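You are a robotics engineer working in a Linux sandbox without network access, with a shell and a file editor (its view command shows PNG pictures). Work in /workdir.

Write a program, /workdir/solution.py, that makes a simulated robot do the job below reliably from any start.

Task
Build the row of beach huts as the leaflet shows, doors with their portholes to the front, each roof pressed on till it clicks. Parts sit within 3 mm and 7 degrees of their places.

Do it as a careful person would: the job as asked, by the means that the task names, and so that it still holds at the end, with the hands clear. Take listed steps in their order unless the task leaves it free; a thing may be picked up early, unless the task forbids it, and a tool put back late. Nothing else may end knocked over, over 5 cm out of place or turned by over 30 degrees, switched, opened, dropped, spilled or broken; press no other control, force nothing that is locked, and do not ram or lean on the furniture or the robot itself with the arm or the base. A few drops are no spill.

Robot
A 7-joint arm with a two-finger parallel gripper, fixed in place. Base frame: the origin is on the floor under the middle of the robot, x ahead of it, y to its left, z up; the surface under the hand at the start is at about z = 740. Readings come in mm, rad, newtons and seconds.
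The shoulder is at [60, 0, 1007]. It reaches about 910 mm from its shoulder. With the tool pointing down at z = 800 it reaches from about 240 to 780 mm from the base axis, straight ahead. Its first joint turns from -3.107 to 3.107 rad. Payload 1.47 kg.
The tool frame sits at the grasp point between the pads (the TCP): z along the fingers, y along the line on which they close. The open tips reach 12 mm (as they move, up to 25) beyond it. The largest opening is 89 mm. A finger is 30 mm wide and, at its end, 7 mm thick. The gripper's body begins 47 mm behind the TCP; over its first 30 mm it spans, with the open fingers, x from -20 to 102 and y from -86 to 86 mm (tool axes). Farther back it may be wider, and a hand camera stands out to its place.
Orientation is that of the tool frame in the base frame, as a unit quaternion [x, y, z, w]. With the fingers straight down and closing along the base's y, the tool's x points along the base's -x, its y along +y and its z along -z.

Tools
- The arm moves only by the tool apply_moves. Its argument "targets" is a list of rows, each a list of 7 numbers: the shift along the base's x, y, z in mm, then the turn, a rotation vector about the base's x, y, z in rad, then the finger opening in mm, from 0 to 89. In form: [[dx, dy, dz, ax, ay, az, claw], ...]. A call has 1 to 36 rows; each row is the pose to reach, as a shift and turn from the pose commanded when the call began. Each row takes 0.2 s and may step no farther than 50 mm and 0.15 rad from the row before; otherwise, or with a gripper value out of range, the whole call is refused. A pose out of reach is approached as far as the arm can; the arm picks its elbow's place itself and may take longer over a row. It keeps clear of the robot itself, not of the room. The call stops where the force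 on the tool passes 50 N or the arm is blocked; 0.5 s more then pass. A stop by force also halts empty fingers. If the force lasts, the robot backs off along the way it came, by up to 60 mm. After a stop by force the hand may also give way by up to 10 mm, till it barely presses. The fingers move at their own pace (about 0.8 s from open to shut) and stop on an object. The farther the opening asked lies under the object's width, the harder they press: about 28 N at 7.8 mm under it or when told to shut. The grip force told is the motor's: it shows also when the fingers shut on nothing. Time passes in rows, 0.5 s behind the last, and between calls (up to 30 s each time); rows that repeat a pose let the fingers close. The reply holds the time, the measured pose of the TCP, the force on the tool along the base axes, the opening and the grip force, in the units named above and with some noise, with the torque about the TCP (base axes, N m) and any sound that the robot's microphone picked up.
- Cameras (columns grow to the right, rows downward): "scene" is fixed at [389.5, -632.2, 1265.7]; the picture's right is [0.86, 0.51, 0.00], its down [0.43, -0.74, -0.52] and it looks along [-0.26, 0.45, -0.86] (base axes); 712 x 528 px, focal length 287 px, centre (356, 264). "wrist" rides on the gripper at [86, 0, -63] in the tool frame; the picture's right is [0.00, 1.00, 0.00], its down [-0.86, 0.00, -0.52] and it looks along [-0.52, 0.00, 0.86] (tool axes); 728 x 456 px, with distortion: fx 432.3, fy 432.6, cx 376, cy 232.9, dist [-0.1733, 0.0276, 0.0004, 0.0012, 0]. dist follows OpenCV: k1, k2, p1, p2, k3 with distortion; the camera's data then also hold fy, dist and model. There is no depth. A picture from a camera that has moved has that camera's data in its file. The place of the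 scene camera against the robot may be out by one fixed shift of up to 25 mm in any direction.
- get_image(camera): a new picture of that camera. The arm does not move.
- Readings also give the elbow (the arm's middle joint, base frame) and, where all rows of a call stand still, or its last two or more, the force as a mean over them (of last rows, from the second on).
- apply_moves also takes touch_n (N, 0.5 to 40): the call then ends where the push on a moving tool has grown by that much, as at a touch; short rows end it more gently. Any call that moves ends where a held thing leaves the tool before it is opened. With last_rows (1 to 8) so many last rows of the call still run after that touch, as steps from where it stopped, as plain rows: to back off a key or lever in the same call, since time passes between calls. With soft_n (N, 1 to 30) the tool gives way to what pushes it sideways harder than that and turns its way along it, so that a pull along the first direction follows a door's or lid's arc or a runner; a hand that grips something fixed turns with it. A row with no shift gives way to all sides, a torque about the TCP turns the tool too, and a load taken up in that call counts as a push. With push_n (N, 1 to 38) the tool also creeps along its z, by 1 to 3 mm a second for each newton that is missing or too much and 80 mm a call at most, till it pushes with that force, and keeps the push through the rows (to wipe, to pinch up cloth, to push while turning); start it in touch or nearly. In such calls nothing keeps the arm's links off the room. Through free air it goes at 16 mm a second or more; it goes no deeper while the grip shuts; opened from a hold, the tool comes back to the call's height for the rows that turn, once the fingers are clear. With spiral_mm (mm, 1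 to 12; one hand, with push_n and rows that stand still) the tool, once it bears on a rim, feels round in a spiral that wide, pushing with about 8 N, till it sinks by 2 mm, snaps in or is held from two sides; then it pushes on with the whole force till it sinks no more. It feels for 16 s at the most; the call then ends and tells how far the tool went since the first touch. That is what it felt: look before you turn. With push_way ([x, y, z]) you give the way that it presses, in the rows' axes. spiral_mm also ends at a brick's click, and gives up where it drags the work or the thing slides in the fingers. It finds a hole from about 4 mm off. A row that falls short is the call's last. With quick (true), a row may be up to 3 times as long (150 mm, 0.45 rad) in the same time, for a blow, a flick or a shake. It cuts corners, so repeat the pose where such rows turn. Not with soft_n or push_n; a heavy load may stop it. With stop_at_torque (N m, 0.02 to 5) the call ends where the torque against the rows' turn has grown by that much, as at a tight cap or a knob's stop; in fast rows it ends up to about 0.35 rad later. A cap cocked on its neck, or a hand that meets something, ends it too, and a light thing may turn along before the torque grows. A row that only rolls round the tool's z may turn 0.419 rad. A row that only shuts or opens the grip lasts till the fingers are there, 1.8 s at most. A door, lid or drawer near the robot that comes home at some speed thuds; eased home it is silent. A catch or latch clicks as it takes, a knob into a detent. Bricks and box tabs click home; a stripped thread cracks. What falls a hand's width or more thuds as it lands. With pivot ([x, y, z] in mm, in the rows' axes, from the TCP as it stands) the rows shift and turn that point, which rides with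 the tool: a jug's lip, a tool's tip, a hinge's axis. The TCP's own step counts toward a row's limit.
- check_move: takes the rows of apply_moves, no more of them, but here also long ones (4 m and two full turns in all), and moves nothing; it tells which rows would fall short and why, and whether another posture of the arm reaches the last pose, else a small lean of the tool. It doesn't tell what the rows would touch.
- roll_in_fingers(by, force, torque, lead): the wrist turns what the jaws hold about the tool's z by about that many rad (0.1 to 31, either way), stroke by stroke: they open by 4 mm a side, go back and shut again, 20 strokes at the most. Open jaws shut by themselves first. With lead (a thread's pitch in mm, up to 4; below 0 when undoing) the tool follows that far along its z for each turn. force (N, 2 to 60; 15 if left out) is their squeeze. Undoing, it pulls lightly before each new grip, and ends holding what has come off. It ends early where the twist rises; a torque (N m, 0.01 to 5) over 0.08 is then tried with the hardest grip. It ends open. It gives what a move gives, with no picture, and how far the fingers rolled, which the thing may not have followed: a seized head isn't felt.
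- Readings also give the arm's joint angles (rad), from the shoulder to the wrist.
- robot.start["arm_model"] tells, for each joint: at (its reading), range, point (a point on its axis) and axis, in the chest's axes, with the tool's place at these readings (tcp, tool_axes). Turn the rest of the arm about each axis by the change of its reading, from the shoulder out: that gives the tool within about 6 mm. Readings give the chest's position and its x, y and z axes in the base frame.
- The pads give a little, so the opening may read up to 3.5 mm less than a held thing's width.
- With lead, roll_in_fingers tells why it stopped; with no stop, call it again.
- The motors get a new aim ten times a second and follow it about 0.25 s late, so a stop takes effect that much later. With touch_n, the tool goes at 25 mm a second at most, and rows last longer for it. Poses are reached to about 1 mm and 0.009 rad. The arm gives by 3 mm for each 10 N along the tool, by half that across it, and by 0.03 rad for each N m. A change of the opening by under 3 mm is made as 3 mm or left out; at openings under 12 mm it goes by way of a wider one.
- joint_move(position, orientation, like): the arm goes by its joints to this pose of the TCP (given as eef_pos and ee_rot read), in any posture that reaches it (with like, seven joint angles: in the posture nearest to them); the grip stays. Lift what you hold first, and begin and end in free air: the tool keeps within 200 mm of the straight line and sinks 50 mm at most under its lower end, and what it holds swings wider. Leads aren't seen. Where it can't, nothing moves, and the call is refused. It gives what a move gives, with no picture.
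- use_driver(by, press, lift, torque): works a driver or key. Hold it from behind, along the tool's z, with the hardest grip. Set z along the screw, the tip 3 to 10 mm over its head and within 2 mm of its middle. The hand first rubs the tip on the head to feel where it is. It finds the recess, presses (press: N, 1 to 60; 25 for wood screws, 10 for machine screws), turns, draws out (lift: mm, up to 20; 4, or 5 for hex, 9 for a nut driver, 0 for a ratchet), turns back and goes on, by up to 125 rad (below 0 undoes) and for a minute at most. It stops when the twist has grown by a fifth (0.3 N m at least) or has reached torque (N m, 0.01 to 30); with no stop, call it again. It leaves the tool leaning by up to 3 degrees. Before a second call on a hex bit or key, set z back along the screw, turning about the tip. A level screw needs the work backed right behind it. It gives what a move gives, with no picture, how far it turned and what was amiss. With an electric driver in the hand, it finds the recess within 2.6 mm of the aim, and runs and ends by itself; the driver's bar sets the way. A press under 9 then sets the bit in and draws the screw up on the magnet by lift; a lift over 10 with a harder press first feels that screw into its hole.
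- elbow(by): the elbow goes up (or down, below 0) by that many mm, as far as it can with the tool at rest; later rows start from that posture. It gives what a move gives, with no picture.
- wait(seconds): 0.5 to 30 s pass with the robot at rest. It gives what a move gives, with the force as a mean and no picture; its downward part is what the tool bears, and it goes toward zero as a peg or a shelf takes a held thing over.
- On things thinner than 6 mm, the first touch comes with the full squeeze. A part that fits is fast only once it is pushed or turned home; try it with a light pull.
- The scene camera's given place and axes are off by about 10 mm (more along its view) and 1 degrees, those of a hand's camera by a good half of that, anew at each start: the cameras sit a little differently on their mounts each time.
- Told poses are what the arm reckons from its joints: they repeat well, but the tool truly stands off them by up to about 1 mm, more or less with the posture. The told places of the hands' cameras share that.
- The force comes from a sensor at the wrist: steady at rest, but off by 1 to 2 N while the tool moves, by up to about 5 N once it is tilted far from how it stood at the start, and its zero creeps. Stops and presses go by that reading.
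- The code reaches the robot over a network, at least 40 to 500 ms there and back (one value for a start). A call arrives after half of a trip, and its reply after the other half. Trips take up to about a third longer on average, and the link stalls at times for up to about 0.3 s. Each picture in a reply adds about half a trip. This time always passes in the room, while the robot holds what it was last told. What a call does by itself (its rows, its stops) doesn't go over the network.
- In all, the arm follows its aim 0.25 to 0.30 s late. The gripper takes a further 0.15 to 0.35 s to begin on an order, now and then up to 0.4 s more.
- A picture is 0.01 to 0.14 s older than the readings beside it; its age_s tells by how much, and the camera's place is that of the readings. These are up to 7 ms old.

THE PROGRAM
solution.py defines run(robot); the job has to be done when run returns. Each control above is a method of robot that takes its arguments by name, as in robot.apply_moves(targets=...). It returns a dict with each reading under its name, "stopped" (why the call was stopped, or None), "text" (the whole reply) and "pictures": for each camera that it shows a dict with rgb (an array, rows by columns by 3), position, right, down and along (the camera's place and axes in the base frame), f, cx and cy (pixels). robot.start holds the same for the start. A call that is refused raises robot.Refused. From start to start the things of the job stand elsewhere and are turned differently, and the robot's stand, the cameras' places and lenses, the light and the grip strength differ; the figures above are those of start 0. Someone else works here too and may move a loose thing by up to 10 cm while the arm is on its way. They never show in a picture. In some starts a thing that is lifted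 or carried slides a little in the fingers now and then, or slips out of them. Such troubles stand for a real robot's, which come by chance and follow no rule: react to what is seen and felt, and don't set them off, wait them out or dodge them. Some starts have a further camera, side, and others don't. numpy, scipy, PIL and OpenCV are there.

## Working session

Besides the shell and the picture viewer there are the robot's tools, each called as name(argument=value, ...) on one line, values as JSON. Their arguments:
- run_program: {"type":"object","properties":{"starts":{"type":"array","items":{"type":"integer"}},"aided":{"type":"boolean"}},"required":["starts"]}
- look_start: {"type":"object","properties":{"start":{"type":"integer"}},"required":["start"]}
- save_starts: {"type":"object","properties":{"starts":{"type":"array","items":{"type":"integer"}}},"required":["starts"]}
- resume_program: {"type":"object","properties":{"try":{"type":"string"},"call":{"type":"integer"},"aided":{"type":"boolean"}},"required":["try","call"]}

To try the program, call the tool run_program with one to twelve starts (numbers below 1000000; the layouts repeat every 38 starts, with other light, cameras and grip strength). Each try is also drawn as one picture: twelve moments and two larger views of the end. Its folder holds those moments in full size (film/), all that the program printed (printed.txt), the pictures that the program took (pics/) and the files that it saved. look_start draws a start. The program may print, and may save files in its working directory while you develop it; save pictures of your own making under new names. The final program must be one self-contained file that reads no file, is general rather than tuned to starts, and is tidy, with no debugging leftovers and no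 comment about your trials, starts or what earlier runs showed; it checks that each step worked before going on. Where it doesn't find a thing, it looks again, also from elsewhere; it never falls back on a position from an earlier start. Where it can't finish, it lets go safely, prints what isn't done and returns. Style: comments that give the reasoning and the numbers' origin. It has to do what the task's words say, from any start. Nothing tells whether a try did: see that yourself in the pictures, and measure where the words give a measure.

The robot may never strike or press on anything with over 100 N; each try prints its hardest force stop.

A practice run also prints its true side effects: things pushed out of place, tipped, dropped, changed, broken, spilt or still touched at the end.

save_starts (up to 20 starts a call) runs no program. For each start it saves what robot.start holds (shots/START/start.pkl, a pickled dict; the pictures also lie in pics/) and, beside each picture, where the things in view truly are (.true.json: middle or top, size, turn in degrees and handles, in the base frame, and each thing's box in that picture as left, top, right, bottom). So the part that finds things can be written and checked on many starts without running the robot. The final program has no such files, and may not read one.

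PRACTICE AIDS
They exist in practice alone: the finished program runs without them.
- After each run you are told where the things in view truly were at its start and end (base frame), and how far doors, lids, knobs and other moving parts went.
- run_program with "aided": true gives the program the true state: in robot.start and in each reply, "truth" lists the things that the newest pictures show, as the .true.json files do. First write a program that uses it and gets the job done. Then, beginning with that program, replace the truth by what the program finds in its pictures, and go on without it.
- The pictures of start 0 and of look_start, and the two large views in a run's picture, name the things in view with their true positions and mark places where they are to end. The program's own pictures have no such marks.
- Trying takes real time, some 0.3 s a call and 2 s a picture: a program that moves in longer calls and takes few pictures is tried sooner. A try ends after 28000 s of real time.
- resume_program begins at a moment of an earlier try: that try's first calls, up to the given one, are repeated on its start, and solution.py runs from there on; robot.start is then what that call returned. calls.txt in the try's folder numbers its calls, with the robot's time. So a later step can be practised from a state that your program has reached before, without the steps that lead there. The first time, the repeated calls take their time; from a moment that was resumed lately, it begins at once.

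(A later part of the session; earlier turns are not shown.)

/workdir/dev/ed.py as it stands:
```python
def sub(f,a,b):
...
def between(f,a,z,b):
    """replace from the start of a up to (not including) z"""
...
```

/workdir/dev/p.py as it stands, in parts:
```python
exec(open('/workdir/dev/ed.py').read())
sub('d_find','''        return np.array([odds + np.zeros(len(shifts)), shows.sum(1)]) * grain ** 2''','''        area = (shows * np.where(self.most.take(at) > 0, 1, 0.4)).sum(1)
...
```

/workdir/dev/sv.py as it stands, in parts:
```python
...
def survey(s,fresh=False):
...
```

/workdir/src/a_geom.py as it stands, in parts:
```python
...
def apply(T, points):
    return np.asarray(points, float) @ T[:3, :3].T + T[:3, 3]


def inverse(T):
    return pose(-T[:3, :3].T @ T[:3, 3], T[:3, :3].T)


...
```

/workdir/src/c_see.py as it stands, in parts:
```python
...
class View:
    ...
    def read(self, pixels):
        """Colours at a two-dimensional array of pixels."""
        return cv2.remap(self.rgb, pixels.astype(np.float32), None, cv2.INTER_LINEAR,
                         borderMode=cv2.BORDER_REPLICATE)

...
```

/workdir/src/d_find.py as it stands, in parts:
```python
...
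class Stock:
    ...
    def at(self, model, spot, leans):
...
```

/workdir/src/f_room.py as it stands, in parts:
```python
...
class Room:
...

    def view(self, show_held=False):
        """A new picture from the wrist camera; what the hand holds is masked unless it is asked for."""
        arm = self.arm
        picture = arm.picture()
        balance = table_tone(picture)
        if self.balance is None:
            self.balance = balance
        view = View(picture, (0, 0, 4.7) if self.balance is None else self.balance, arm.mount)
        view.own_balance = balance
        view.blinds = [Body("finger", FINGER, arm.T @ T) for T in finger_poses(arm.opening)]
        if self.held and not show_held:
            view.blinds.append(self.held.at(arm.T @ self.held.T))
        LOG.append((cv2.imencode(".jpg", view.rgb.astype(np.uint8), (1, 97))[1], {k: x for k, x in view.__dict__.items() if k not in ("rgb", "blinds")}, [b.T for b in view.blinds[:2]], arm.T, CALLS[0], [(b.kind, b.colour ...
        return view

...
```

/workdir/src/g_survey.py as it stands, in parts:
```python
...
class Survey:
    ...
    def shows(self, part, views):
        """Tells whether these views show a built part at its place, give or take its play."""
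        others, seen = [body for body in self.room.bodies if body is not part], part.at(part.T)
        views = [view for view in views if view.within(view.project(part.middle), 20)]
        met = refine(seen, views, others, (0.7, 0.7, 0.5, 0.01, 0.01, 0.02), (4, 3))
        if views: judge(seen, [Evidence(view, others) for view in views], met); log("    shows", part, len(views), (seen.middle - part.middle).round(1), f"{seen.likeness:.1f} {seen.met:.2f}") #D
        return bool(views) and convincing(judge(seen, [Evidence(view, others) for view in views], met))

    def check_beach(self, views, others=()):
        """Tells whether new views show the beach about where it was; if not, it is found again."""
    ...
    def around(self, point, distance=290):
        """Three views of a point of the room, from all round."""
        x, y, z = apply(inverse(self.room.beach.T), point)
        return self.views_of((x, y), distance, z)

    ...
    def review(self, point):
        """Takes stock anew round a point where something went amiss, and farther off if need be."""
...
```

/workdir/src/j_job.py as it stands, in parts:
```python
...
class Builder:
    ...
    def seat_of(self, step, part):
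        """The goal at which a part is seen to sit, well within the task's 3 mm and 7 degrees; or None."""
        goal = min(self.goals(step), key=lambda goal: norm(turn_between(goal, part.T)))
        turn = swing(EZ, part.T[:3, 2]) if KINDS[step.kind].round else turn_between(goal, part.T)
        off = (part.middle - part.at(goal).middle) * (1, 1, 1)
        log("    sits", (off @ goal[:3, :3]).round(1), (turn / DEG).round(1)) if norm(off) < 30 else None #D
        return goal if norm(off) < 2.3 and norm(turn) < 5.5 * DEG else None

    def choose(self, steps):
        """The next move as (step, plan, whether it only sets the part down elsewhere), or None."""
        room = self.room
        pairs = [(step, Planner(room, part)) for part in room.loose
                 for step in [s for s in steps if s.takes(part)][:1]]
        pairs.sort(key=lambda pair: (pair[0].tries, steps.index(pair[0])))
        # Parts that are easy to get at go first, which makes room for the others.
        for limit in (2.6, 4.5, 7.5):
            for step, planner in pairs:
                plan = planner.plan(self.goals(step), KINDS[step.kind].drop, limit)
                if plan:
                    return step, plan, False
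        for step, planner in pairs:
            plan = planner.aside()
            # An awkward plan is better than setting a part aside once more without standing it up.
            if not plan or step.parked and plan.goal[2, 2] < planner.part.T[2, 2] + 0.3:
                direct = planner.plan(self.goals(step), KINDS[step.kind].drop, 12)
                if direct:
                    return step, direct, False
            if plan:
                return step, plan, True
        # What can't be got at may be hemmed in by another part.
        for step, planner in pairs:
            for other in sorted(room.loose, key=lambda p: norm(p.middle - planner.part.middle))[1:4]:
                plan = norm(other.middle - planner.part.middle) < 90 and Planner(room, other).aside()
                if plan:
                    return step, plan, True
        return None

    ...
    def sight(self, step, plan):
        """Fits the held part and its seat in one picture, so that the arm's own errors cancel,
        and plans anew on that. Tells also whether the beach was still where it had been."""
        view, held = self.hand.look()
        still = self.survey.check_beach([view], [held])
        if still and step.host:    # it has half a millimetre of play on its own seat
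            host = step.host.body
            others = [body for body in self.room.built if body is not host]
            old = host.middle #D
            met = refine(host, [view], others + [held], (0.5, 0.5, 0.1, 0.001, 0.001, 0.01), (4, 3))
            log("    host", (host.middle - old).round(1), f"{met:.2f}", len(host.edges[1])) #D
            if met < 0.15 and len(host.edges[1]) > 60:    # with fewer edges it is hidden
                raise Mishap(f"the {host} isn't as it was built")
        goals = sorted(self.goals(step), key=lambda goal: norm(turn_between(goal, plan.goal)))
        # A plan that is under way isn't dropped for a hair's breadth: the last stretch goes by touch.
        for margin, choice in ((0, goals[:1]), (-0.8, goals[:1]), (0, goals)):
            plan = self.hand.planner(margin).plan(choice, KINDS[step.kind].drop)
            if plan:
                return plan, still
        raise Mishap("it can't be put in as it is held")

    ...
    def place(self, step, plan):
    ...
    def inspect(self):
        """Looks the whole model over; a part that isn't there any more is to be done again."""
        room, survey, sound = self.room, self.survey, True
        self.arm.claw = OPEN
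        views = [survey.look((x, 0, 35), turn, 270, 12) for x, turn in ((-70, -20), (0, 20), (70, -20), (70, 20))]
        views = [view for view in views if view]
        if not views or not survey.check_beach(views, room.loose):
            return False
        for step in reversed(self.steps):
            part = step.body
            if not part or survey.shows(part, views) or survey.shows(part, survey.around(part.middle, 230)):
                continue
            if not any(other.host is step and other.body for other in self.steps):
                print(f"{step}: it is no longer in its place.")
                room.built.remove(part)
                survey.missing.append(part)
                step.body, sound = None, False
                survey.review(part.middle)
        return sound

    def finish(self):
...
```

```bash
cd /workdir; cat > /tmp/e1.py <<'EOF'
exec(open('/workdir/dev/ed.py').read())
sub('f_room', '''    def view(self, show_held=False):''', '''    def on_beach(self, part):
        """Whether a part lies on the beach or against it."""
        return (abs(apply(inverse(self.beach.T), part.middle)[:2]) < (175, 100)).all()

    def view(self, show_held=False):''')
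sub('j_job', '''        pairs.sort(key=lambda pair: (pair[0].tries, steps.index(pair[0])))
''', '''        pairs.sort(key=lambda pair: (not room.on_beach(pair[1].part), pair[0].tries, steps.index(pair[0])))
''')
sub('j_job', '''        # Parts that are easy to get at go first, which makes room for the others.
''', '''        # What has fallen on the beach and what is easy to get at go first, which makes room for the rest.
''')
sub('j_job', '''        still = self.survey.check_beach([view], [held])
''', '''        still = self.survey.check_beach([view], [held, *filter(self.room.on_beach, self.room.loose)])
''')
sub('j_job', '''        off = (part.middle - part.at(goal).middle) * (1, 1, 1)
''', '''        off = part.middle - part.at(goal).middle
''')
between('j_job', '''        for step in reversed(self.steps):''', '''        return sound''', '''        for step in reversed(self.steps):
            # What bears another part is vouched for by that one; a roof also locks the door in.
            part, vouchers = step.body, (step, step.host) if step.kind == "door" else (step,)
            if not part or any(other.body and other.host in vouchers and other is not step for other in self.steps):
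                continue
            if not survey.shows(part, views) and not survey.shows(part, survey.around(part.middle, 230)):
                print(f"{step}: it is no longer in its place.")
                room.built.remove(part)
                survey.missing.append(part)
                step.body, sound = None, False
                survey.review(part.middle)
''')
EOF
cat dev/ed.py; python3 /tmp/e1.py; sed -n '/def inspect/,/def finish/p' src/j_job.py; cat src/h_plan.py
```

```text
def sub(f,a,b):
    f='/workdir/src/'+f.replace('.py','')+'.py'; s=open(f).read(); assert s.count(a)==1,(f,s.count(a),a); open(f,'w').write(s.replace(a,b))
def between(f,a,z,b):
    """replace from the start of a up to (not including) z"""
    f='/workdir/src/'+f.replace('.py','')+'.py'; s=open(f).read(); assert s.count(a)==1,(f,s.count(a),a); i=s.index(a); j=s.index(z,i+1) if z else len(s); open(f,'w').write(s[:i]+b+s[j:])
    def inspect(self):
        """Looks the whole model over; a part that isn't there any more is to be done again."""
        room, survey, sound = self.room, self.survey, True
        self.arm.claw = OPEN
        views = [survey.look((x, 0, 35), turn, 270, 12) for x, turn in ((-70, -20), (0, 20), (70, -20), (70, 20))]
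        views = [view for view in views if view]
        if not views or not survey.check_beach(views, room.loose):
            return False
        for step in reversed(self.steps):
            # What bears another part is vouched for by that one; a roof also locks the door in.
            part, vouchers = step.body, (step, step.host) if step.kind == "door" else (step,)
            if not part or any(other.body and other.host in vouchers and other is not step for other in self.steps):
                continue
            if not survey.shows(part, views) and not survey.shows(part, survey.around(part.middle, 230)):
                print(f"{step}: it is no longer in its place.")
                room.built.remove(part)
                survey.missing.append(part)
                step.body, sound = None, False
                survey.review(part.middle)
        return sound

    def finish(self):

# ----------------------------------------------------------------------------------------
# Choosing a grasp that suits both where a part lies and where it is to go
# ----------------------------------------------------------------------------------------

HOVER = 45.0    # mm from which the hand comes in to a part, and to which it backs off


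def lean_cost(down):
    """The cost of a tool whose z has this downward share: nothing when upright, 1 at 30 degrees."""
    return (np.arccos(np.clip(down, -1, 1)) / (30 * DEG)) ** 1.5


class Grasp:
    """The tool's pose H in a part's frame, the width between the pads, and a cost.

    least is the least opening that may be read once it is held: the pads give by up to 3.5 mm.
    """

    def __init__(self, H, width, cost, least=None):
        self.H, self.width, self.cost, self.least = H, width, cost, least or width - 3.6


def grasps(part, goals):
    """The ways to lay the pads on a part with the tool not far from upright at either end; best first."""
    kind, down, found = KINDS[part.kind], -part.T[2, :3], []
    downs, floor = np.array([-goal[2, :3] for goal in goals]), (part.shape.all @ down).max()
    for rank, hold in enumerate(kind.holds):
        if kind.round:    # the first line across it is the level one
            angles = kind.flats if len(kind.flats) else heading(down) / DEG + np.arange(90, 450, 15)
            spins = [pose(turn=a * DEG * EZ) for a in angles]
            sides = [(apply(S, hold.axis), apply(S, hold.patch)) for S in spins]
        else:
            sides = [(hold.axis, hold.patch), (-hold.axis, hold.patch)]
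        for (y, patch), tilt in itertools.product(sides, range(0, 360, 10)):
            z = apply(pose(turn=tilt * DEG * y), EY if y[2] else -EZ)
            if min(z @ down, (downs @ z).max()) < -0.05:
                continue
            R = np.array([np.cross(y, z), y, z]).T
            (u, v, w), slope = (patch @ R).T, down @ R
            base = 0.5 * rank + lean_cost(z @ down) + lean_cost((downs @ z).max())
            for aside in (0, 4, -4, 8, -8, 11, -11):
                # A finger's lowest corner stays 1.2 mm over what the part stands on.
                middle = u.mean() + aside
                corner = slope[:2] @ (middle, v[0]) + abs(slope[:2]) @ (15, hold.width / 2 + 7)
                deepest = (floor - 1.2 - corner) / max(slope[2], 0.01)
                for tip in np.unique(np.minimum(w.max() + np.array([3, 1.5, 0, -2, -4, -7, -10, -14]), deepest)):
                    # The rubber covers a finger but for 1.5 mm round its rim.
                    share = ((abs(u - middle) < 13.5) & (w < tip - 1.4)).mean() / min(1, 27 / max(np.ptp(u), 1))
                    if share > 0.3:
                        cost = base + 4 * max(0, 1 - share) ** 1.5 + 0.05 * abs(aside) + 0.02 * max(tip - w.max(), 0)
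                        found.append(Grasp(pose(R @ (middle, v[0], tip - tip_reach(hold.width)), R), hold.width, cost))
    return sorted(found, key=lambda grasp: grasp.cost)


def scoops(part):
    """Grasps from straight above that take no heed of a part's faces, for one that lies hemmed in.

    The pads turn it as they close, so these serve only to bring it into the open.
    """
    points, found = apply(part.T, part.shape.skin) - part.middle, []
    low = points[:, 2].min()
    for yaw, aside, share in itertools.product(range(0, 360, 10), (0, 4, -4, 8, -8, 12, -12), (0, 0.3, 0.6)):
        R = pointing_down(yaw * DEG)
        across = (points @ R[:, 1])[abs(points @ R[:, 0] - aside) < 18]
        width = max(round(np.ptp(across)), 10)
        if width < OPEN - 12:
            # The tips come farther down as the fingers close, and stay 1.2 mm over the ground then.
            height = (1 - share) * (low + 1.2) + tip_reach(0)
            T = pose(part.middle + R @ (aside, (across.min() + across.max()) / 2, -height), R)
            found.append(Grasp(inverse(part.T) @ T, width, 0.12 * abs(aside) + 2 * share + width / 40, 4.4))
    return sorted(found, key=lambda grasp: grasp.cost)


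class Berth:
    """The hand round a part: its pose, its opening, the way back from there, and the arm's postures."""

    def __init__(self, T, opening, way, cost, postures=()):
        self.T, self.opening, self.way, self.cost, self.postures = T, opening, way, cost, postures

    def back(self, by=HOVER):
        return shifted(self.T, by * self.way)


class Plan:
    def __init__(self, part, grasp, pick, goal, place, postures, cost):
        self.part, self.grasp, self.pick, self.goal, self.place = part, grasp, pick, goal, place
        self.postures, self.cost = postures, cost
        self.rise = (place.T - goal @ grasp.H)[2, 3]    # how far short of the goal the part is let go


class Planner:
    """Plans for one part in the room as it stands, with at least margin mm round the hand.

    A grasp is given if the part is in the hand already.
    """

    def __init__(self, room, part, grasp=None, margin=0.7):
        self.room, self.part, self.grasp, self.margin, self.known = room, part, grasp, margin, {}
        self.others = [body for body in room.bodies if body is not part]

    def _gap(self, solids):
        floor = (solids[..., 2] - solids[..., 3]).min(-1) - self.room.table
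        return np.minimum(clearance(solids, self.others, 6.0), floor)

    def berth(self, T, width, P):
        """The best berth at the tool's pose T with the part at P, or None."""
        part, shut = self.part.at(P), moved(T, hand_balls(width))
        if self._gap(shut) < self.margin or not self.grasp and clearance(shut, [part], 1.0) < -1.5:
            return None
        options, side = [], T[:3, 1]
        ways = [unit(EZ - side[2] * side)] + [-T[:3, 2]] * int(T[2, 2] > -0.98)
        # The pads stand 6 mm off the part where there is room for that, else 3.5.
        for way, (play, cost) in itertools.product(ways, ((6, 0), (3.5, 0.4))):
            hand = moved(T, hand_balls(width + 2 * play))
            path = np.array([hand + np.r_[s * way, 0] for s in (0, 4, 10, 18, 28, HOVER)])
            gaps = self._gap(path)
            if min(gaps[0], gaps[1:].min() - 0.5, clearance(path, [part], 3.0).min() - 0.8) > self.margin:
                cost += 0.35 * max(0, 4.5 - gaps[1:].min()) ** 2
                options.append(Berth(T, width + 2 * play, way, cost))
                if cost < 0.4:
                    break
        return min(options, key=lambda berth: berth.cost, default=None)

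    def _postures(self, T):
        """Postures for T; they change little with a small shift, so each is worked out once."""
        key = tuple(np.r_[(T[:3, 3] / 12).round(), (T[:3, 1:3] * 25).round().ravel()])
            room = self.room
            clear = (p for p in room.arm.kinematics.postures(T) if room.room_at([], None, [p[1]]) > 12)
            self.known[key] = list(itertools.islice(clear, 4))

    def reachable(self, T, width, P):
        """A berth with the arm's postures for it, or None."""
        postures = self._postures(T)
        berth = postures and self.berth(T, width, P)
        if not berth:
            return None
        berth.postures = postures
        berth.cost += 0.6 * sum(norm((S - T)[:3, 3]) < 25 and norm(turn_between(S, T)) < 0.3
                                for S in self.room.shunned)
        return berth

    def setting(self, grasp, goal, drop):
        """The berth in which the part is let go: at the goal, or where the fingers are in the way
        as little above it as will do."""
        T = goal @ grasp.H
        key = (grasp.width, *(T[:3] * (30, 30, 30, 2)).round().ravel())
            self.known[key] = None
            if T[2, 2] < 0.05 and self._postures(T):
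                rises, hand = np.arange(0, drop + 0.5), moved(T, hand_balls(grasp.width))
                clear = self._gap(np.array([hand + (0, 0, rise, 0) for rise in rises])) > self.margin + (rises > 0)
                up = rises[clear.argmax()] * EZ
                berth = self.known[key] = self.reachable(shifted(T, up), grasp.width, shifted(goal, up))
                if berth:
                    berth.cost += up[2] / max(drop, 1)

    def plan(self, goals, drop=0, limit=14.0, rough=False):
        """The cheapest way to take the part to one of the goals, or None."""
        best, arm = None, self.room.arm
        for grasp in [self.grasp] if self.grasp else scoops(self.part) if rough else grasps(self.part, goals):
            if grasp.cost >= limit:
                break
            if self.grasp:
                pick = Berth(arm.T, arm.opening, EZ, 0, [(0, arm.joints)])
            else:
                pick = self.reachable(self.part.T @ grasp.H, grasp.width, self.part.T)
            if not pick or grasp.cost + pick.cost + pick.postures[0][0] >= limit:
                continue
            least = lean_cost(max(-(goal @ grasp.H)[2, 2] for goal in goals))
            for goal in goals:
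                cost = grasp.cost + pick.cost + lean_cost(-(goal @ grasp.H)[2, 2]) - least
                place = cost < limit and self.setting(grasp, goal, drop)
                for (a, p), (b, q) in itertools.product(pick.postures, place.postures if place else ()):
                    # Turning the last joint costs little; a change of the wrist's posture swings the part.
                    total = cost + place.cost + a + b + abs(p - q) @ (0, 0, 0.3, 0, 0.3, 0.1, 0.08)
                    if total < limit:
                        best, limit = Plan(self.part, grasp, pick, goal, place, (p, q), total), total - 0.15
        return best

    def aside(self):
        """A plan that leaves the part in the open and as near upright as one move can, or None."""
        kind = KINDS[self.part.kind]
        for low, high in ((0, 1), (60, 100), (100, 181)):
            leans = [lean for lean in kind.rests + kind.mishaps if low <= norm(np.array(lean)) < high]
            # What stands on a thin peg would topple.
            if leans and (low or self.part.kind not in ("finial", "parasol")):
                plan = self._parking(leans)
                if plan:
                    return plan
        leans = [swing(self.part.T[2, :3], EZ) / DEG]
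        return self._parking(leans, 15) or self._parking(leans, 15, True)

    def _spots(self):
        """Three places on the trays' bare felt, far from other things and easy to reach."""
        room = self.room
        spots = np.vstack([apply(tray.T, grid((80, 80), 20).reshape(-1, 3)) for tray in room.trays])
        things = [body for body in self.others if body not in room.trays]
        flat = np.array([min(tray.distance(spot + grid((40, 40), 10).reshape(-1, 3) + 3 * EZ).min()
                             for tray in room.trays) > 0 for spot in spots])
        worth = clearance(balls(spots + 8 * EZ, 0)[:, None], things, 110.0) - 1000 * ~flat
        worth -= 0.3 * abs(norm((spots - room.arm.kinematics.shoulder)[:, :2]) - 480)
        for _ in range(3):
            spot = spots[worth.argmax()]
            worth -= 200 * (norm(spots - spot) < 70)
            yield spot

    def _parking(self, leans, drop=0, rough=False):
        """A plan that sets the part down on a tray in one of these leans, or None."""
        shape, things = self.part.shape, [body for body in self.others if body not in self.room.trays]
        for spot in self._spots():
            goals = []
            for lean, yaw in itertools.product(leans, range(0, 360, 30)):
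                R = (pose(turn=yaw * DEG * EZ) @ pose(turn=np.array(lean) * DEG))[:3, :3]
                goal = pose(np.r_[spot[:2] - (R @ shape.middle)[:2], spot[2] - (shape.all @ R[2]).min()], R)
                # A lying part is left with its top towards the robot, the side from which it is taken next.
                handy = abs(R[2, 2]) > 0.5 or R[:2, 2] @ unit(spot[:2]) < -0.45
                if handy and clearance(balls(apply(goal, shape.skin), 0), things) > 6:
                    goals.append(goal)
            plan = goals and self.plan(goals, drop, rough=rough)
            if plan:
                return plan
        return None


class Step:
    """One part of the model: its kind, its colour, the step it sits on (None: the beach) and where."""

    def __init__(self, kind, at, host=None, colour=""):
        self.kind, self.seat, self.host, self.colour = kind, pose(at), host, colour
        self.body, self.tries, self.parked, self.clicked = None, 0, False, False

    def takes(self, part):
        return (part.kind, part.colour) == (self.kind, self.colour)

    def __str__(self):
        return f"{self.colour} {self.kind}".strip() + (f" on the {self.host}" if self.host else "")


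def stages(huts, doors):
    """The leaflet's steps in their order, given its colours from left to right."""
    huts = [Step("hut", (x, 40.15, 0), None, colour) for x, colour in zip(HUT_X, huts)]
    doors = [Step("door", (0, -20.1, 0), hut, colour) for hut, colour in zip(huts, doors)]
    roofs = [Step("roof", (0, 0, 52), hut) for hut in huts]
    finials = [Step("finial", (0, 0, 22), roof) for roof in roofs]
    # The low things go first, so that the tall ones aren't in the hand's way.
    extras = [Step("boat", (-95, -47, 0.3)), Step("buoy", (-22, -47, 0)),
              Step("parasol", (45, -47, 0)), Step("gull", (115, -47, 0))]
    return [huts, doors, roofs, finials, extras]
```

```bash
cd /workdir; cat src/a_geom.py src/b_kit.py
```

```text
import functools
import itertools
import math
import re

import cv2
import numpy as np
from scipy.spatial import ConvexHull
from scipy.spatial.transform import Rotation

# ----------------------------------------------------------------------------------------
# Poses (4 x 4 matrices, mm and rad) and solid models
# ----------------------------------------------------------------------------------------

CALLS = [0] #D
def log(*a, **k): print(*a, **k, file=open("log.txt", "a")) #D
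EX, EY, EZ = np.eye(3)
DEG = math.pi / 180


def pose(at=(0, 0, 0), turn=(0, 0, 0)):
    """A pose from a position and either a rotation vector or a rotation matrix."""
    T = np.eye(4)
    turn = np.asarray(turn, float)
    T[:3, :3] = turn if turn.ndim == 2 else cv2.Rodrigues(turn)[0]
    T[:3, 3] = at
    return T


def apply(T, points):
    return np.asarray(points, float) @ T[:3, :3].T + T[:3, 3]


def inverse(T):
    return pose(-T[:3, :3].T @ T[:3, 3], T[:3, :3].T)


def shifted(T, by):
    return pose(by) @ T


def turned(T, turn, about):
    """T turned by a rotation vector (outer axes) about a point."""
    return pose(about, turn) @ pose(-np.asarray(about, float)) @ T


def turn_between(A, B):
    """The rotation vector (outer axes) that takes A's axes to B's."""
    return Rotation.from_matrix(B[:3, :3] @ A[:3, :3].T).as_rotvec()


def swing(a, b):
    """The shortest turn from unit vector a to unit vector b."""
    axis = np.cross(a, b)
    return unit(axis) * math.atan2(norm(axis), a @ b)


def norm(v):
    return np.linalg.norm(v, axis=-1)


def unit(v):
    return v / (norm(v)[..., None] + 1e-12)


def heading(v):
    return math.atan2(v[1], v[0])


def level(angle):
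    return np.array([math.cos(angle), math.sin(angle), 0.0])


def box(xs, ys, zs):
    return np.array(list(itertools.product(xs, ys, zs)), float)


def both(half, middle=0.0):
    return middle - half, middle + half


def lathe(profile, sides=24, at=(0, 0, 0)):
    """Corners of a round solid about z, from (radius, height) pairs."""
    return np.array([r * level(a) + z * EZ + at for r, z in profile
                     for a in np.arange(sides) * 2 * math.pi / sides])


class Shape:
    """A union of convex solids, each given as (paint, corners).

    A solid under 0.5 mm thick stands for paint or for a hole's mouth: it is seen, not felt.
    """

    def __init__(self, solids, step=2.0):
        planes, self.first, self.paint, self.corners, edges, skin = [], [], [], [], [], []
        for paint, corners in solids:
            hull = ConvexHull(corners)
            _, keep, face = np.unique(hull.equations.round(4) + 0.0, axis=0,
                                      return_index=True, return_inverse=True)
            self.first.append(len(planes))
            planes += list(hull.equations[keep])
            self.paint += [PAINTS.index(paint)] * len(keep)
            self.corners.append(hull.points[hull.vertices])
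            edges += self._edge_samples(hull, face.ravel(), step)
            skin.append(self._skin_samples(hull, 1.5 * step))
        self.planes = np.array(planes, np.float32)
        self.paint = np.array(self.paint)
        self.edges = np.array(edges)
        self.all = np.vstack(self.corners)
        self.middle = (self.all.min(0) + self.all.max(0)) / 2
        self.radius = norm(self.all - self.middle).max()
        skin = np.vstack(skin)
        skin = skin[self.distance(skin) > -0.4]
        self.skin = skin[np.unique((skin / step).round(), axis=0, return_index=True)[1]]

    @staticmethod
    def _edge_samples(hull, face, step):
        """Rows of (point, direction, normal of one face, normal of the other)."""
        rows = []
        for i, (corners, neighbours) in enumerate(zip(hull.simplices, hull.neighbors)):
            for k, j in enumerate(neighbours):
                if j > i and face[i] != face[j]:
                    a, b = hull.points[np.delete(corners, k)]
                    count = round(norm(b - a) / step + 0.25)
                    rows += [(a + (b - a) * (m + 0.5) / count, unit(b - a),
                              hull.equations[i, :3], hull.equations[j, :3]) for m in range(count)]
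        return rows

    @staticmethod
    def _skin_samples(hull, step):
        points = []
        for a, b, c in hull.points[hull.simplices]:
            n = math.ceil(max(norm(b - a), norm(c - a), norm(c - b)) / step)
            u, v = np.mgrid[:n + 1, :n + 1].reshape(2, -1, 1) / n
            points.append((a + u * (b - a) + v * (c - a))[(u + v)[:, 0] <= 1 + 1e-9])
        return np.vstack(points)

    def distance(self, points):
        """Signed distance; past a corner it errs on the small, safe side."""
        side = self.planes[:, :3] @ points.astype(np.float32).T + self.planes[:, 3:]
        return np.min([s.max(0) for s in np.split(side, self.first[1:])], axis=0)

    def cast(self, origin, rays):
        """Depth along each unit ray (inf for a miss) and the index of the face that it hits."""
        depth, face = np.full(len(rays), np.inf, np.float32), np.full(len(rays), -1)
        rays = np.ascontiguousarray(rays.T, np.float32)
        height = (self.planes[:, :3] @ origin + self.planes[:, 3]).astype(np.float32)[:, None]
        slope = self.planes[:, :3] @ rays
        with np.errstate(divide="ignore", invalid="ignore"):
            meet = -height / slope
        enter, leave = np.where(slope < 0, meet, 0), np.where(slope >= 0, meet, np.inf)
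        for a, b in zip(self.first, self.first[1:] + [len(self.planes)]):
            near = enter[a:b].max(0)
            hit = np.flatnonzero((near < leave[a:b].min(0)) & (near < depth) & (near > 0))
            depth[hit], face[hit] = near[hit], a + enter[a:b, hit].argmax(0)
        return depth, face


PAINT_TABLE = {
    "table": ((0, 0, 0), (0.03, 0.015, 0.15)),
    "felt": ((0, -0.11, -0.27), (0.04, 0.02, 0.2)),
    "wood": ((0.6, -0.04, 0), (0.13, 0.035, 0.33)),
    "sand": ((0.52, 0.01, 0.28), (0.09, 0.03, 0.2)),
    "plank": ((0.33, -0.08, -0.03), (0.11, 0.03, 0.22)),
    "brown": ((0.53, -0.1, -0.5), (0.19, 0.05, 0.38)),
    "hole": ((0.55, -0.04, -1.1), (0.3, 0.08, 0.55)),
    "white": ((0.05, -0.1, 0.27), (0.11, 0.025, 0.3)),
    "slate": ((-0.08, -0.12, -0.58), (0.13, 0.025, 0.25)),
    "grey": ((-0.08, -0.11, -0.1), (0.13, 0.025, 0.3)),
    "black": ((0.05, -0.1, -1.45), (0.25, 0.05, 0.35)),
    "red": ((1.05, -0.53, -0.87), (0.3, 0.14, 0.6)),
    "yellow": ((1.47, 0.37, -0.55), (0.4, 0.17, 0.55)),
    "green": ((-0.26, 0.5, -0.9), (0.22, 0.2, 0.62)),
    "blue": ((-1.0, -0.16, -0.72), (0.28, 0.07, 0.6)),
    "orange": ((1.3, -0.1, -0.2), (0.37, 0.09, 0.28)),
}
PAINTS = list(PAINT_TABLE)
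PAINT_TONE, EVEN_SPREAD = np.array(list(PAINT_TABLE.values()), np.float32).transpose(1, 0, 2)
RAW_SPREAD = np.hypot(EVEN_SPREAD, np.float32((0.07, 0.02, 0.25)))    # with glare and shadows left in


def chamfered(xs, ys, z0, z1, c):
    """A block whose edges at the end z1 are chamfered by c."""
    inner = box((xs[0] + c, xs[1] - c), (ys[0] + c, ys[1] - c), [z1])
    return np.vstack([box(xs, ys, (z0, z1 - math.copysign(c, z1 - z0))), inner])


def facing(corners, axis):
    """Corners of a solid that was made about z, turned so that its z lies along axis."""
    return apply(pose(turn=swing(EZ, axis)), corners)


def ball(radius, at):
    return lathe([(radius * math.sin(a), -radius * math.cos(a)) for a in np.arange(0.3, 3, 0.51)], 12, at)


def peg(radius, length):
    return lathe([(radius - 0.8, -length), (radius, 0.8 - length), (radius, 0)], 20)


def sector(profile, start, end, pieces):
    return np.array([r * level(a) + z * EZ for r, z in profile
                     for a in np.linspace(start, end, pieces + 1)])


HUT_X = (-111, -37, 37, 111)


def beach_solids():
    solids = [("sand", box(both(148), both(75), (-20, 0))),
              ("plank", box(both(145), (-12, 73), (0, 0.15))),
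              ("hole", box(both(12.5, -95), both(5.5, -47), (0, 0.05))),
              ("hole", box(both(5.5, 115), both(5.5, -47), (0, 0.05))),
              ("hole", lathe([(3.4, 0), (3.4, 0.05)], 16, (45, -47, 0))),
              ("brown", lathe([(6.7, 0), (6.7, 11.2), (5.7, 12.2)], 24, (-22, -47, 0)))]
    return solids + [("wood", chamfered(both(21.5, x), (26.6, 53.7), 0, 6.6, 1.2)) for x in HUT_X]


def hut_solids(colour):
    solids = [(colour, box(both(22), (22, 26), (0, 52)))]
    solids += [("white", box(both(3, x), (26, 26.3), (0, 52))) for x in (-14, 0, 14)]
    for s in (-1, 1):
        solids += [(colour, box((22 * s, 26 * s), both(26), (0, 52))),
                   (colour, box((13 * s, 22 * s), (-26, -23.2), (0, 51.6))),
                   (colour, box((16 * s, 22 * s), (-17.2, -14.2), (0, 51.6))),
                   (colour, box((16 * s, 22 * s), (13.8, 16.8), (0, 51.6))),
                   ("white", box((13 * s, 17 * s), (-26.3, -26), (0, 52)))]
        solids += [("white", box((26 * s, 26.3 * s), both(3, y), (0, 52))) for y in (-14, 0, 14)]
    return solids


def door_solids(colour):
    def disc(radius, proud):
        return facing(lathe([(radius, 2.5), (radius, 2.5 + proud)], 20), -EY) + 35 * EZ
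    return [(colour, box(both(21.5), both(2.5), (0, 51))),
            ("white", disc(7.5, 0.05)), ("slate", disc(5, 0.1))]


def roof_solids():
    slopes = [("slate", np.vstack([box([x * s], both(28.9), (z, z + 0.08)) for x, z in ((30.4, 2.3), (7, 22.3))]))
              for s in (-1, 1)]
    return [("white", np.vstack([box(both(30.4), both(28.9), (0, 2.3)), box(both(7), both(28.9), [22.3])])),
            *slopes, ("white", chamfered(both(21.5), both(13.5), 0, -7, 1.2))]


def finial_solids():
    return [("wood", peg(3, 12)),
            ("white", lathe([(6.5, 0), (6.5, 9.1), (3.7, 12.1)])),
            ("white", lathe([(3.7, 12.1), (4.8, 16.4), (1.1, 28)], 20))]


def parasol_solids():
    canopy = [(0, 33), (20, 33), (20, 41), (12, 47.5), (0, 51)]
    return [("wood", peg(3, 10)), ("white", lathe([(6, 0), (6, 3)], 20)),
            ("white", lathe([(3, 3), (3, 33)], 16))] + [
        (("white", "orange")[i % 2], sector(canopy, 30 * DEG * i, 30 * DEG * (i + 1), 3))
        for i in range(12)]


def buoy_solids():
    tube = [(12.5 + 5 * math.cos(a), 5 + 5 * math.sin(a)) for a in np.arange(12) * 30 * DEG]
    return [(("red", "white")[i // 2 % 2], sector(tube, 22.5 * DEG * i, 22.5 * DEG * (i + 1), 1))
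            for i in range(16)]


def boat_solids():
    def plan(outline, zs):
        return np.array([(x, s * y, z) for x, y in outline for s in (-1, 1) for z in zs])
    hull = [(-29.35, 10.8), (-1.65, 13.3), (6.15, 11.6), (29.35, 0.6)]
    deck = [(-26.75, 8.8), (-1.65, 11.1), (5.65, 9.5), (22.85, 0.5)]
    return [("blue", plan(hull, (-0.3, 14.4))), ("brown", plan(deck, (14.4, 14.45))),
            *(("white", box(both(2.6, x), both(11.3), (14.4, 15.2))) for x in (-15.15, 2.85)),
            ("wood", chamfered(both(12), both(5), 0, -8, 1))]


def gull_solids():
    body = facing(lathe([(1.5, -8.5), (4.3, -6.3), (5.8, -1), (4.8, 5), (0.8, 14.5)], 12), EX) + 36 * EZ
    wings = [*box([3], both(6), (36.5, 39)), (-0.5, 0, 42), (7, 0, 41.3), (15, 0, 38.5), *box([-1], both(3), [40.5])]
    return [("brown", chamfered(both(5), both(5), 0, -8, 1)), ("brown", box(both(7), both(7), (0, 30.3))),
            ("white", body), ("grey", np.array(wings)), ("white", ball(4.2, (-5.6, 0, 43.8))),
            ("yellow", facing(lathe([(1.4, 9), (0.3, 12.5)], 8), -EX) + 43.5 * EZ)]


def tray_solids():
    return [("wood", box(both(135), both(130), (-8, 0))), ("felt", box(both(127.3), both(122.3), (0, 0.05)))]


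def rack_solids():
    return [("wood", box((-109.7, 105), (-102.3, -78.4), (0, 12))),
            ("wood", box((-115, 50.3), (-36.3, -13.7), (0, 14))),
            *(("wood", box((-115, 15), both(9.2, y), (0, 12))) for y in (40.1, 100.1))]


# The leaflet is an A3 sheet on an easel; SHEET is its frame in the easel's, whose origin is on the table.
SHEET = pose((0, 0, 6), -30 * DEG * EX)


def sheet_solids():
    return [("white", apply(SHEET, box(both(210), (0, 2), (0, 297))))]


def easel_solids():
    return [("white", np.vstack([apply(SHEET, box(both(218), [-3], (-4, 302))), box(both(218), [200], [0])]))]


GROUND = {"table": 0.3, "felt": 0.3, "wood": 0.15, "sand": 0.05, "plank": 0.05, "black": 0.1, "hole": 0.05}

COLOURS = ("red", "yellow", "green", "blue")
UPRIGHT = (0, 0, 0)


class Hold:
    """Two opposite faces to take a part by, given as the block between their patches."""

    def __init__(self, axis, *spans):
        self.axis, self.width = np.eye(3)[axis], float(np.ptp(spans[axis]))
        self.patch = box(*(np.linspace(*span, 13) if i != axis and np.ptp(span) else [np.mean(span)]
                           for i, span in enumerate(spans)))


class Kind:
    """What is known of one kind of part.

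    key: the paint that gives it away ("" for its own colour), and that patch's width in mm.
    proof: the least likeness and share of edges met that count as finding it; about two thirds
    of what a true fit gives.
    depth: how far it goes into or over its seat; drop: how much of that it may slide by itself.
    holds: the best first; a round part is given one, which stands for all round it.
    rests: the leans (rotation vectors in degrees) in which it comes to rest; mishaps: more such,
    looked for only when it has been dropped or isn't found otherwise.
    folds: how many turns about its own z look alike.
    flats: for what looks round but is a polygon to the touch, the directions of its sides.
    """

    def __init__(self, solids, key, proof, depth, drop, holds, rests=(), mishaps=(), folds=1, flats=()):
        self.solids, self.key, self.proof, self.depth, self.drop = solids, key, proof, depth, drop
        self.holds, self.folds, self.flats, self.round = holds, folds, flats, folds > 2
        self.rests, self.mishaps = [UPRIGHT, *rests], list(mishaps)


ROLLED, PITCHED = [(90, 0, 0), (-90, 0, 0)], [(0, 90, 0), (0, -90, 0)]
KINDS = {
    "hut": Kind(hut_solids, ("", 40), (0.4, 0.25), 6.6, 0,
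                [Hold(0, both(26.3), both(24), (28, 52)), Hold(1, both(24), both(26.3), (28, 52))],
                mishaps=ROLLED + PITCHED),
    "door": Kind(door_solids, ("", 14), (0.8, 0.28), 52, 34,
                 [Hold(1, both(20), both(2.5), (40, 51)), Hold(0, both(21.5), both(2.5), (42, 48))],
                 mishaps=ROLLED + PITCHED),
    "parasol": Kind(parasol_solids, ("orange", 28), (0.8, 0.33), 10, 4, [Hold(0, both(20), [0], (33, 41))],
                    [(70, 0, 0), (90, 0, 0)], [(141, 0, 0), (164, 0, 0)], 6),
    "boat": Kind(boat_solids, ("blue", 20), (0.8, 0.32), 8, 3,
                 [Hold(0, both(29.35), [0], (2.5, 14.4)), Hold(1, both(4, -1.65), both(13.3), (2.5, 14.4)),
                  Hold(2, both(11), both(4), (-8, 15.2))],
                 [(37, 0, 0), (-37, 0, 0), *ROLLED, (180, 0, 0)], [(0, -90, 0)]),
    "buoy": Kind(buoy_solids, ("red", 26), (0.8, 0.33), 12.2, 5, [Hold(0, both(16.2), [0], (4, 6))],
                 folds=4, flats=np.arange(22.5, 360, 45)),
    "roof": Kind(roof_solids, ("white", 24), (-0.2, 0.35), 7, 0,
                 [Hold(1, both(10), both(28.5), (2, 20)), Hold(2, both(6), both(12), (-7, 22.2))],
                 [], [(90, 0, 0), (0, 139, 0), (180, 0, 0)], 2),
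    "gull": Kind(gull_solids, ("white", 9), (0.8, 0.21), 8, 3,
                 [Hold(1, both(6), both(7), (14, 30)), Hold(0, both(7), both(6), (6, 26))],
                 ROLLED + [(0, -86, 0), (0, 78, 0)]),
    "finial": Kind(finial_solids, ("white", 9), (-0.6, 0.28), 12, 6, [Hold(0, both(6.5), [0], (2.5, 9))],
                   [(90, 0, 0)], folds=24),
}


def kit():
    """One model of each part, in the order in which they are looked for: the plainest first."""
    parts = []
    for name, kind in KINDS.items():
        if kind.key[0]:
            parts += [Body(name, Shape(kind.solids()))] * (4 if name in ("roof", "finial") else 1)
        else:
            parts += [Body(name, Shape(kind.solids(colour)), colour=colour) for colour in COLOURS]
    return parts
```

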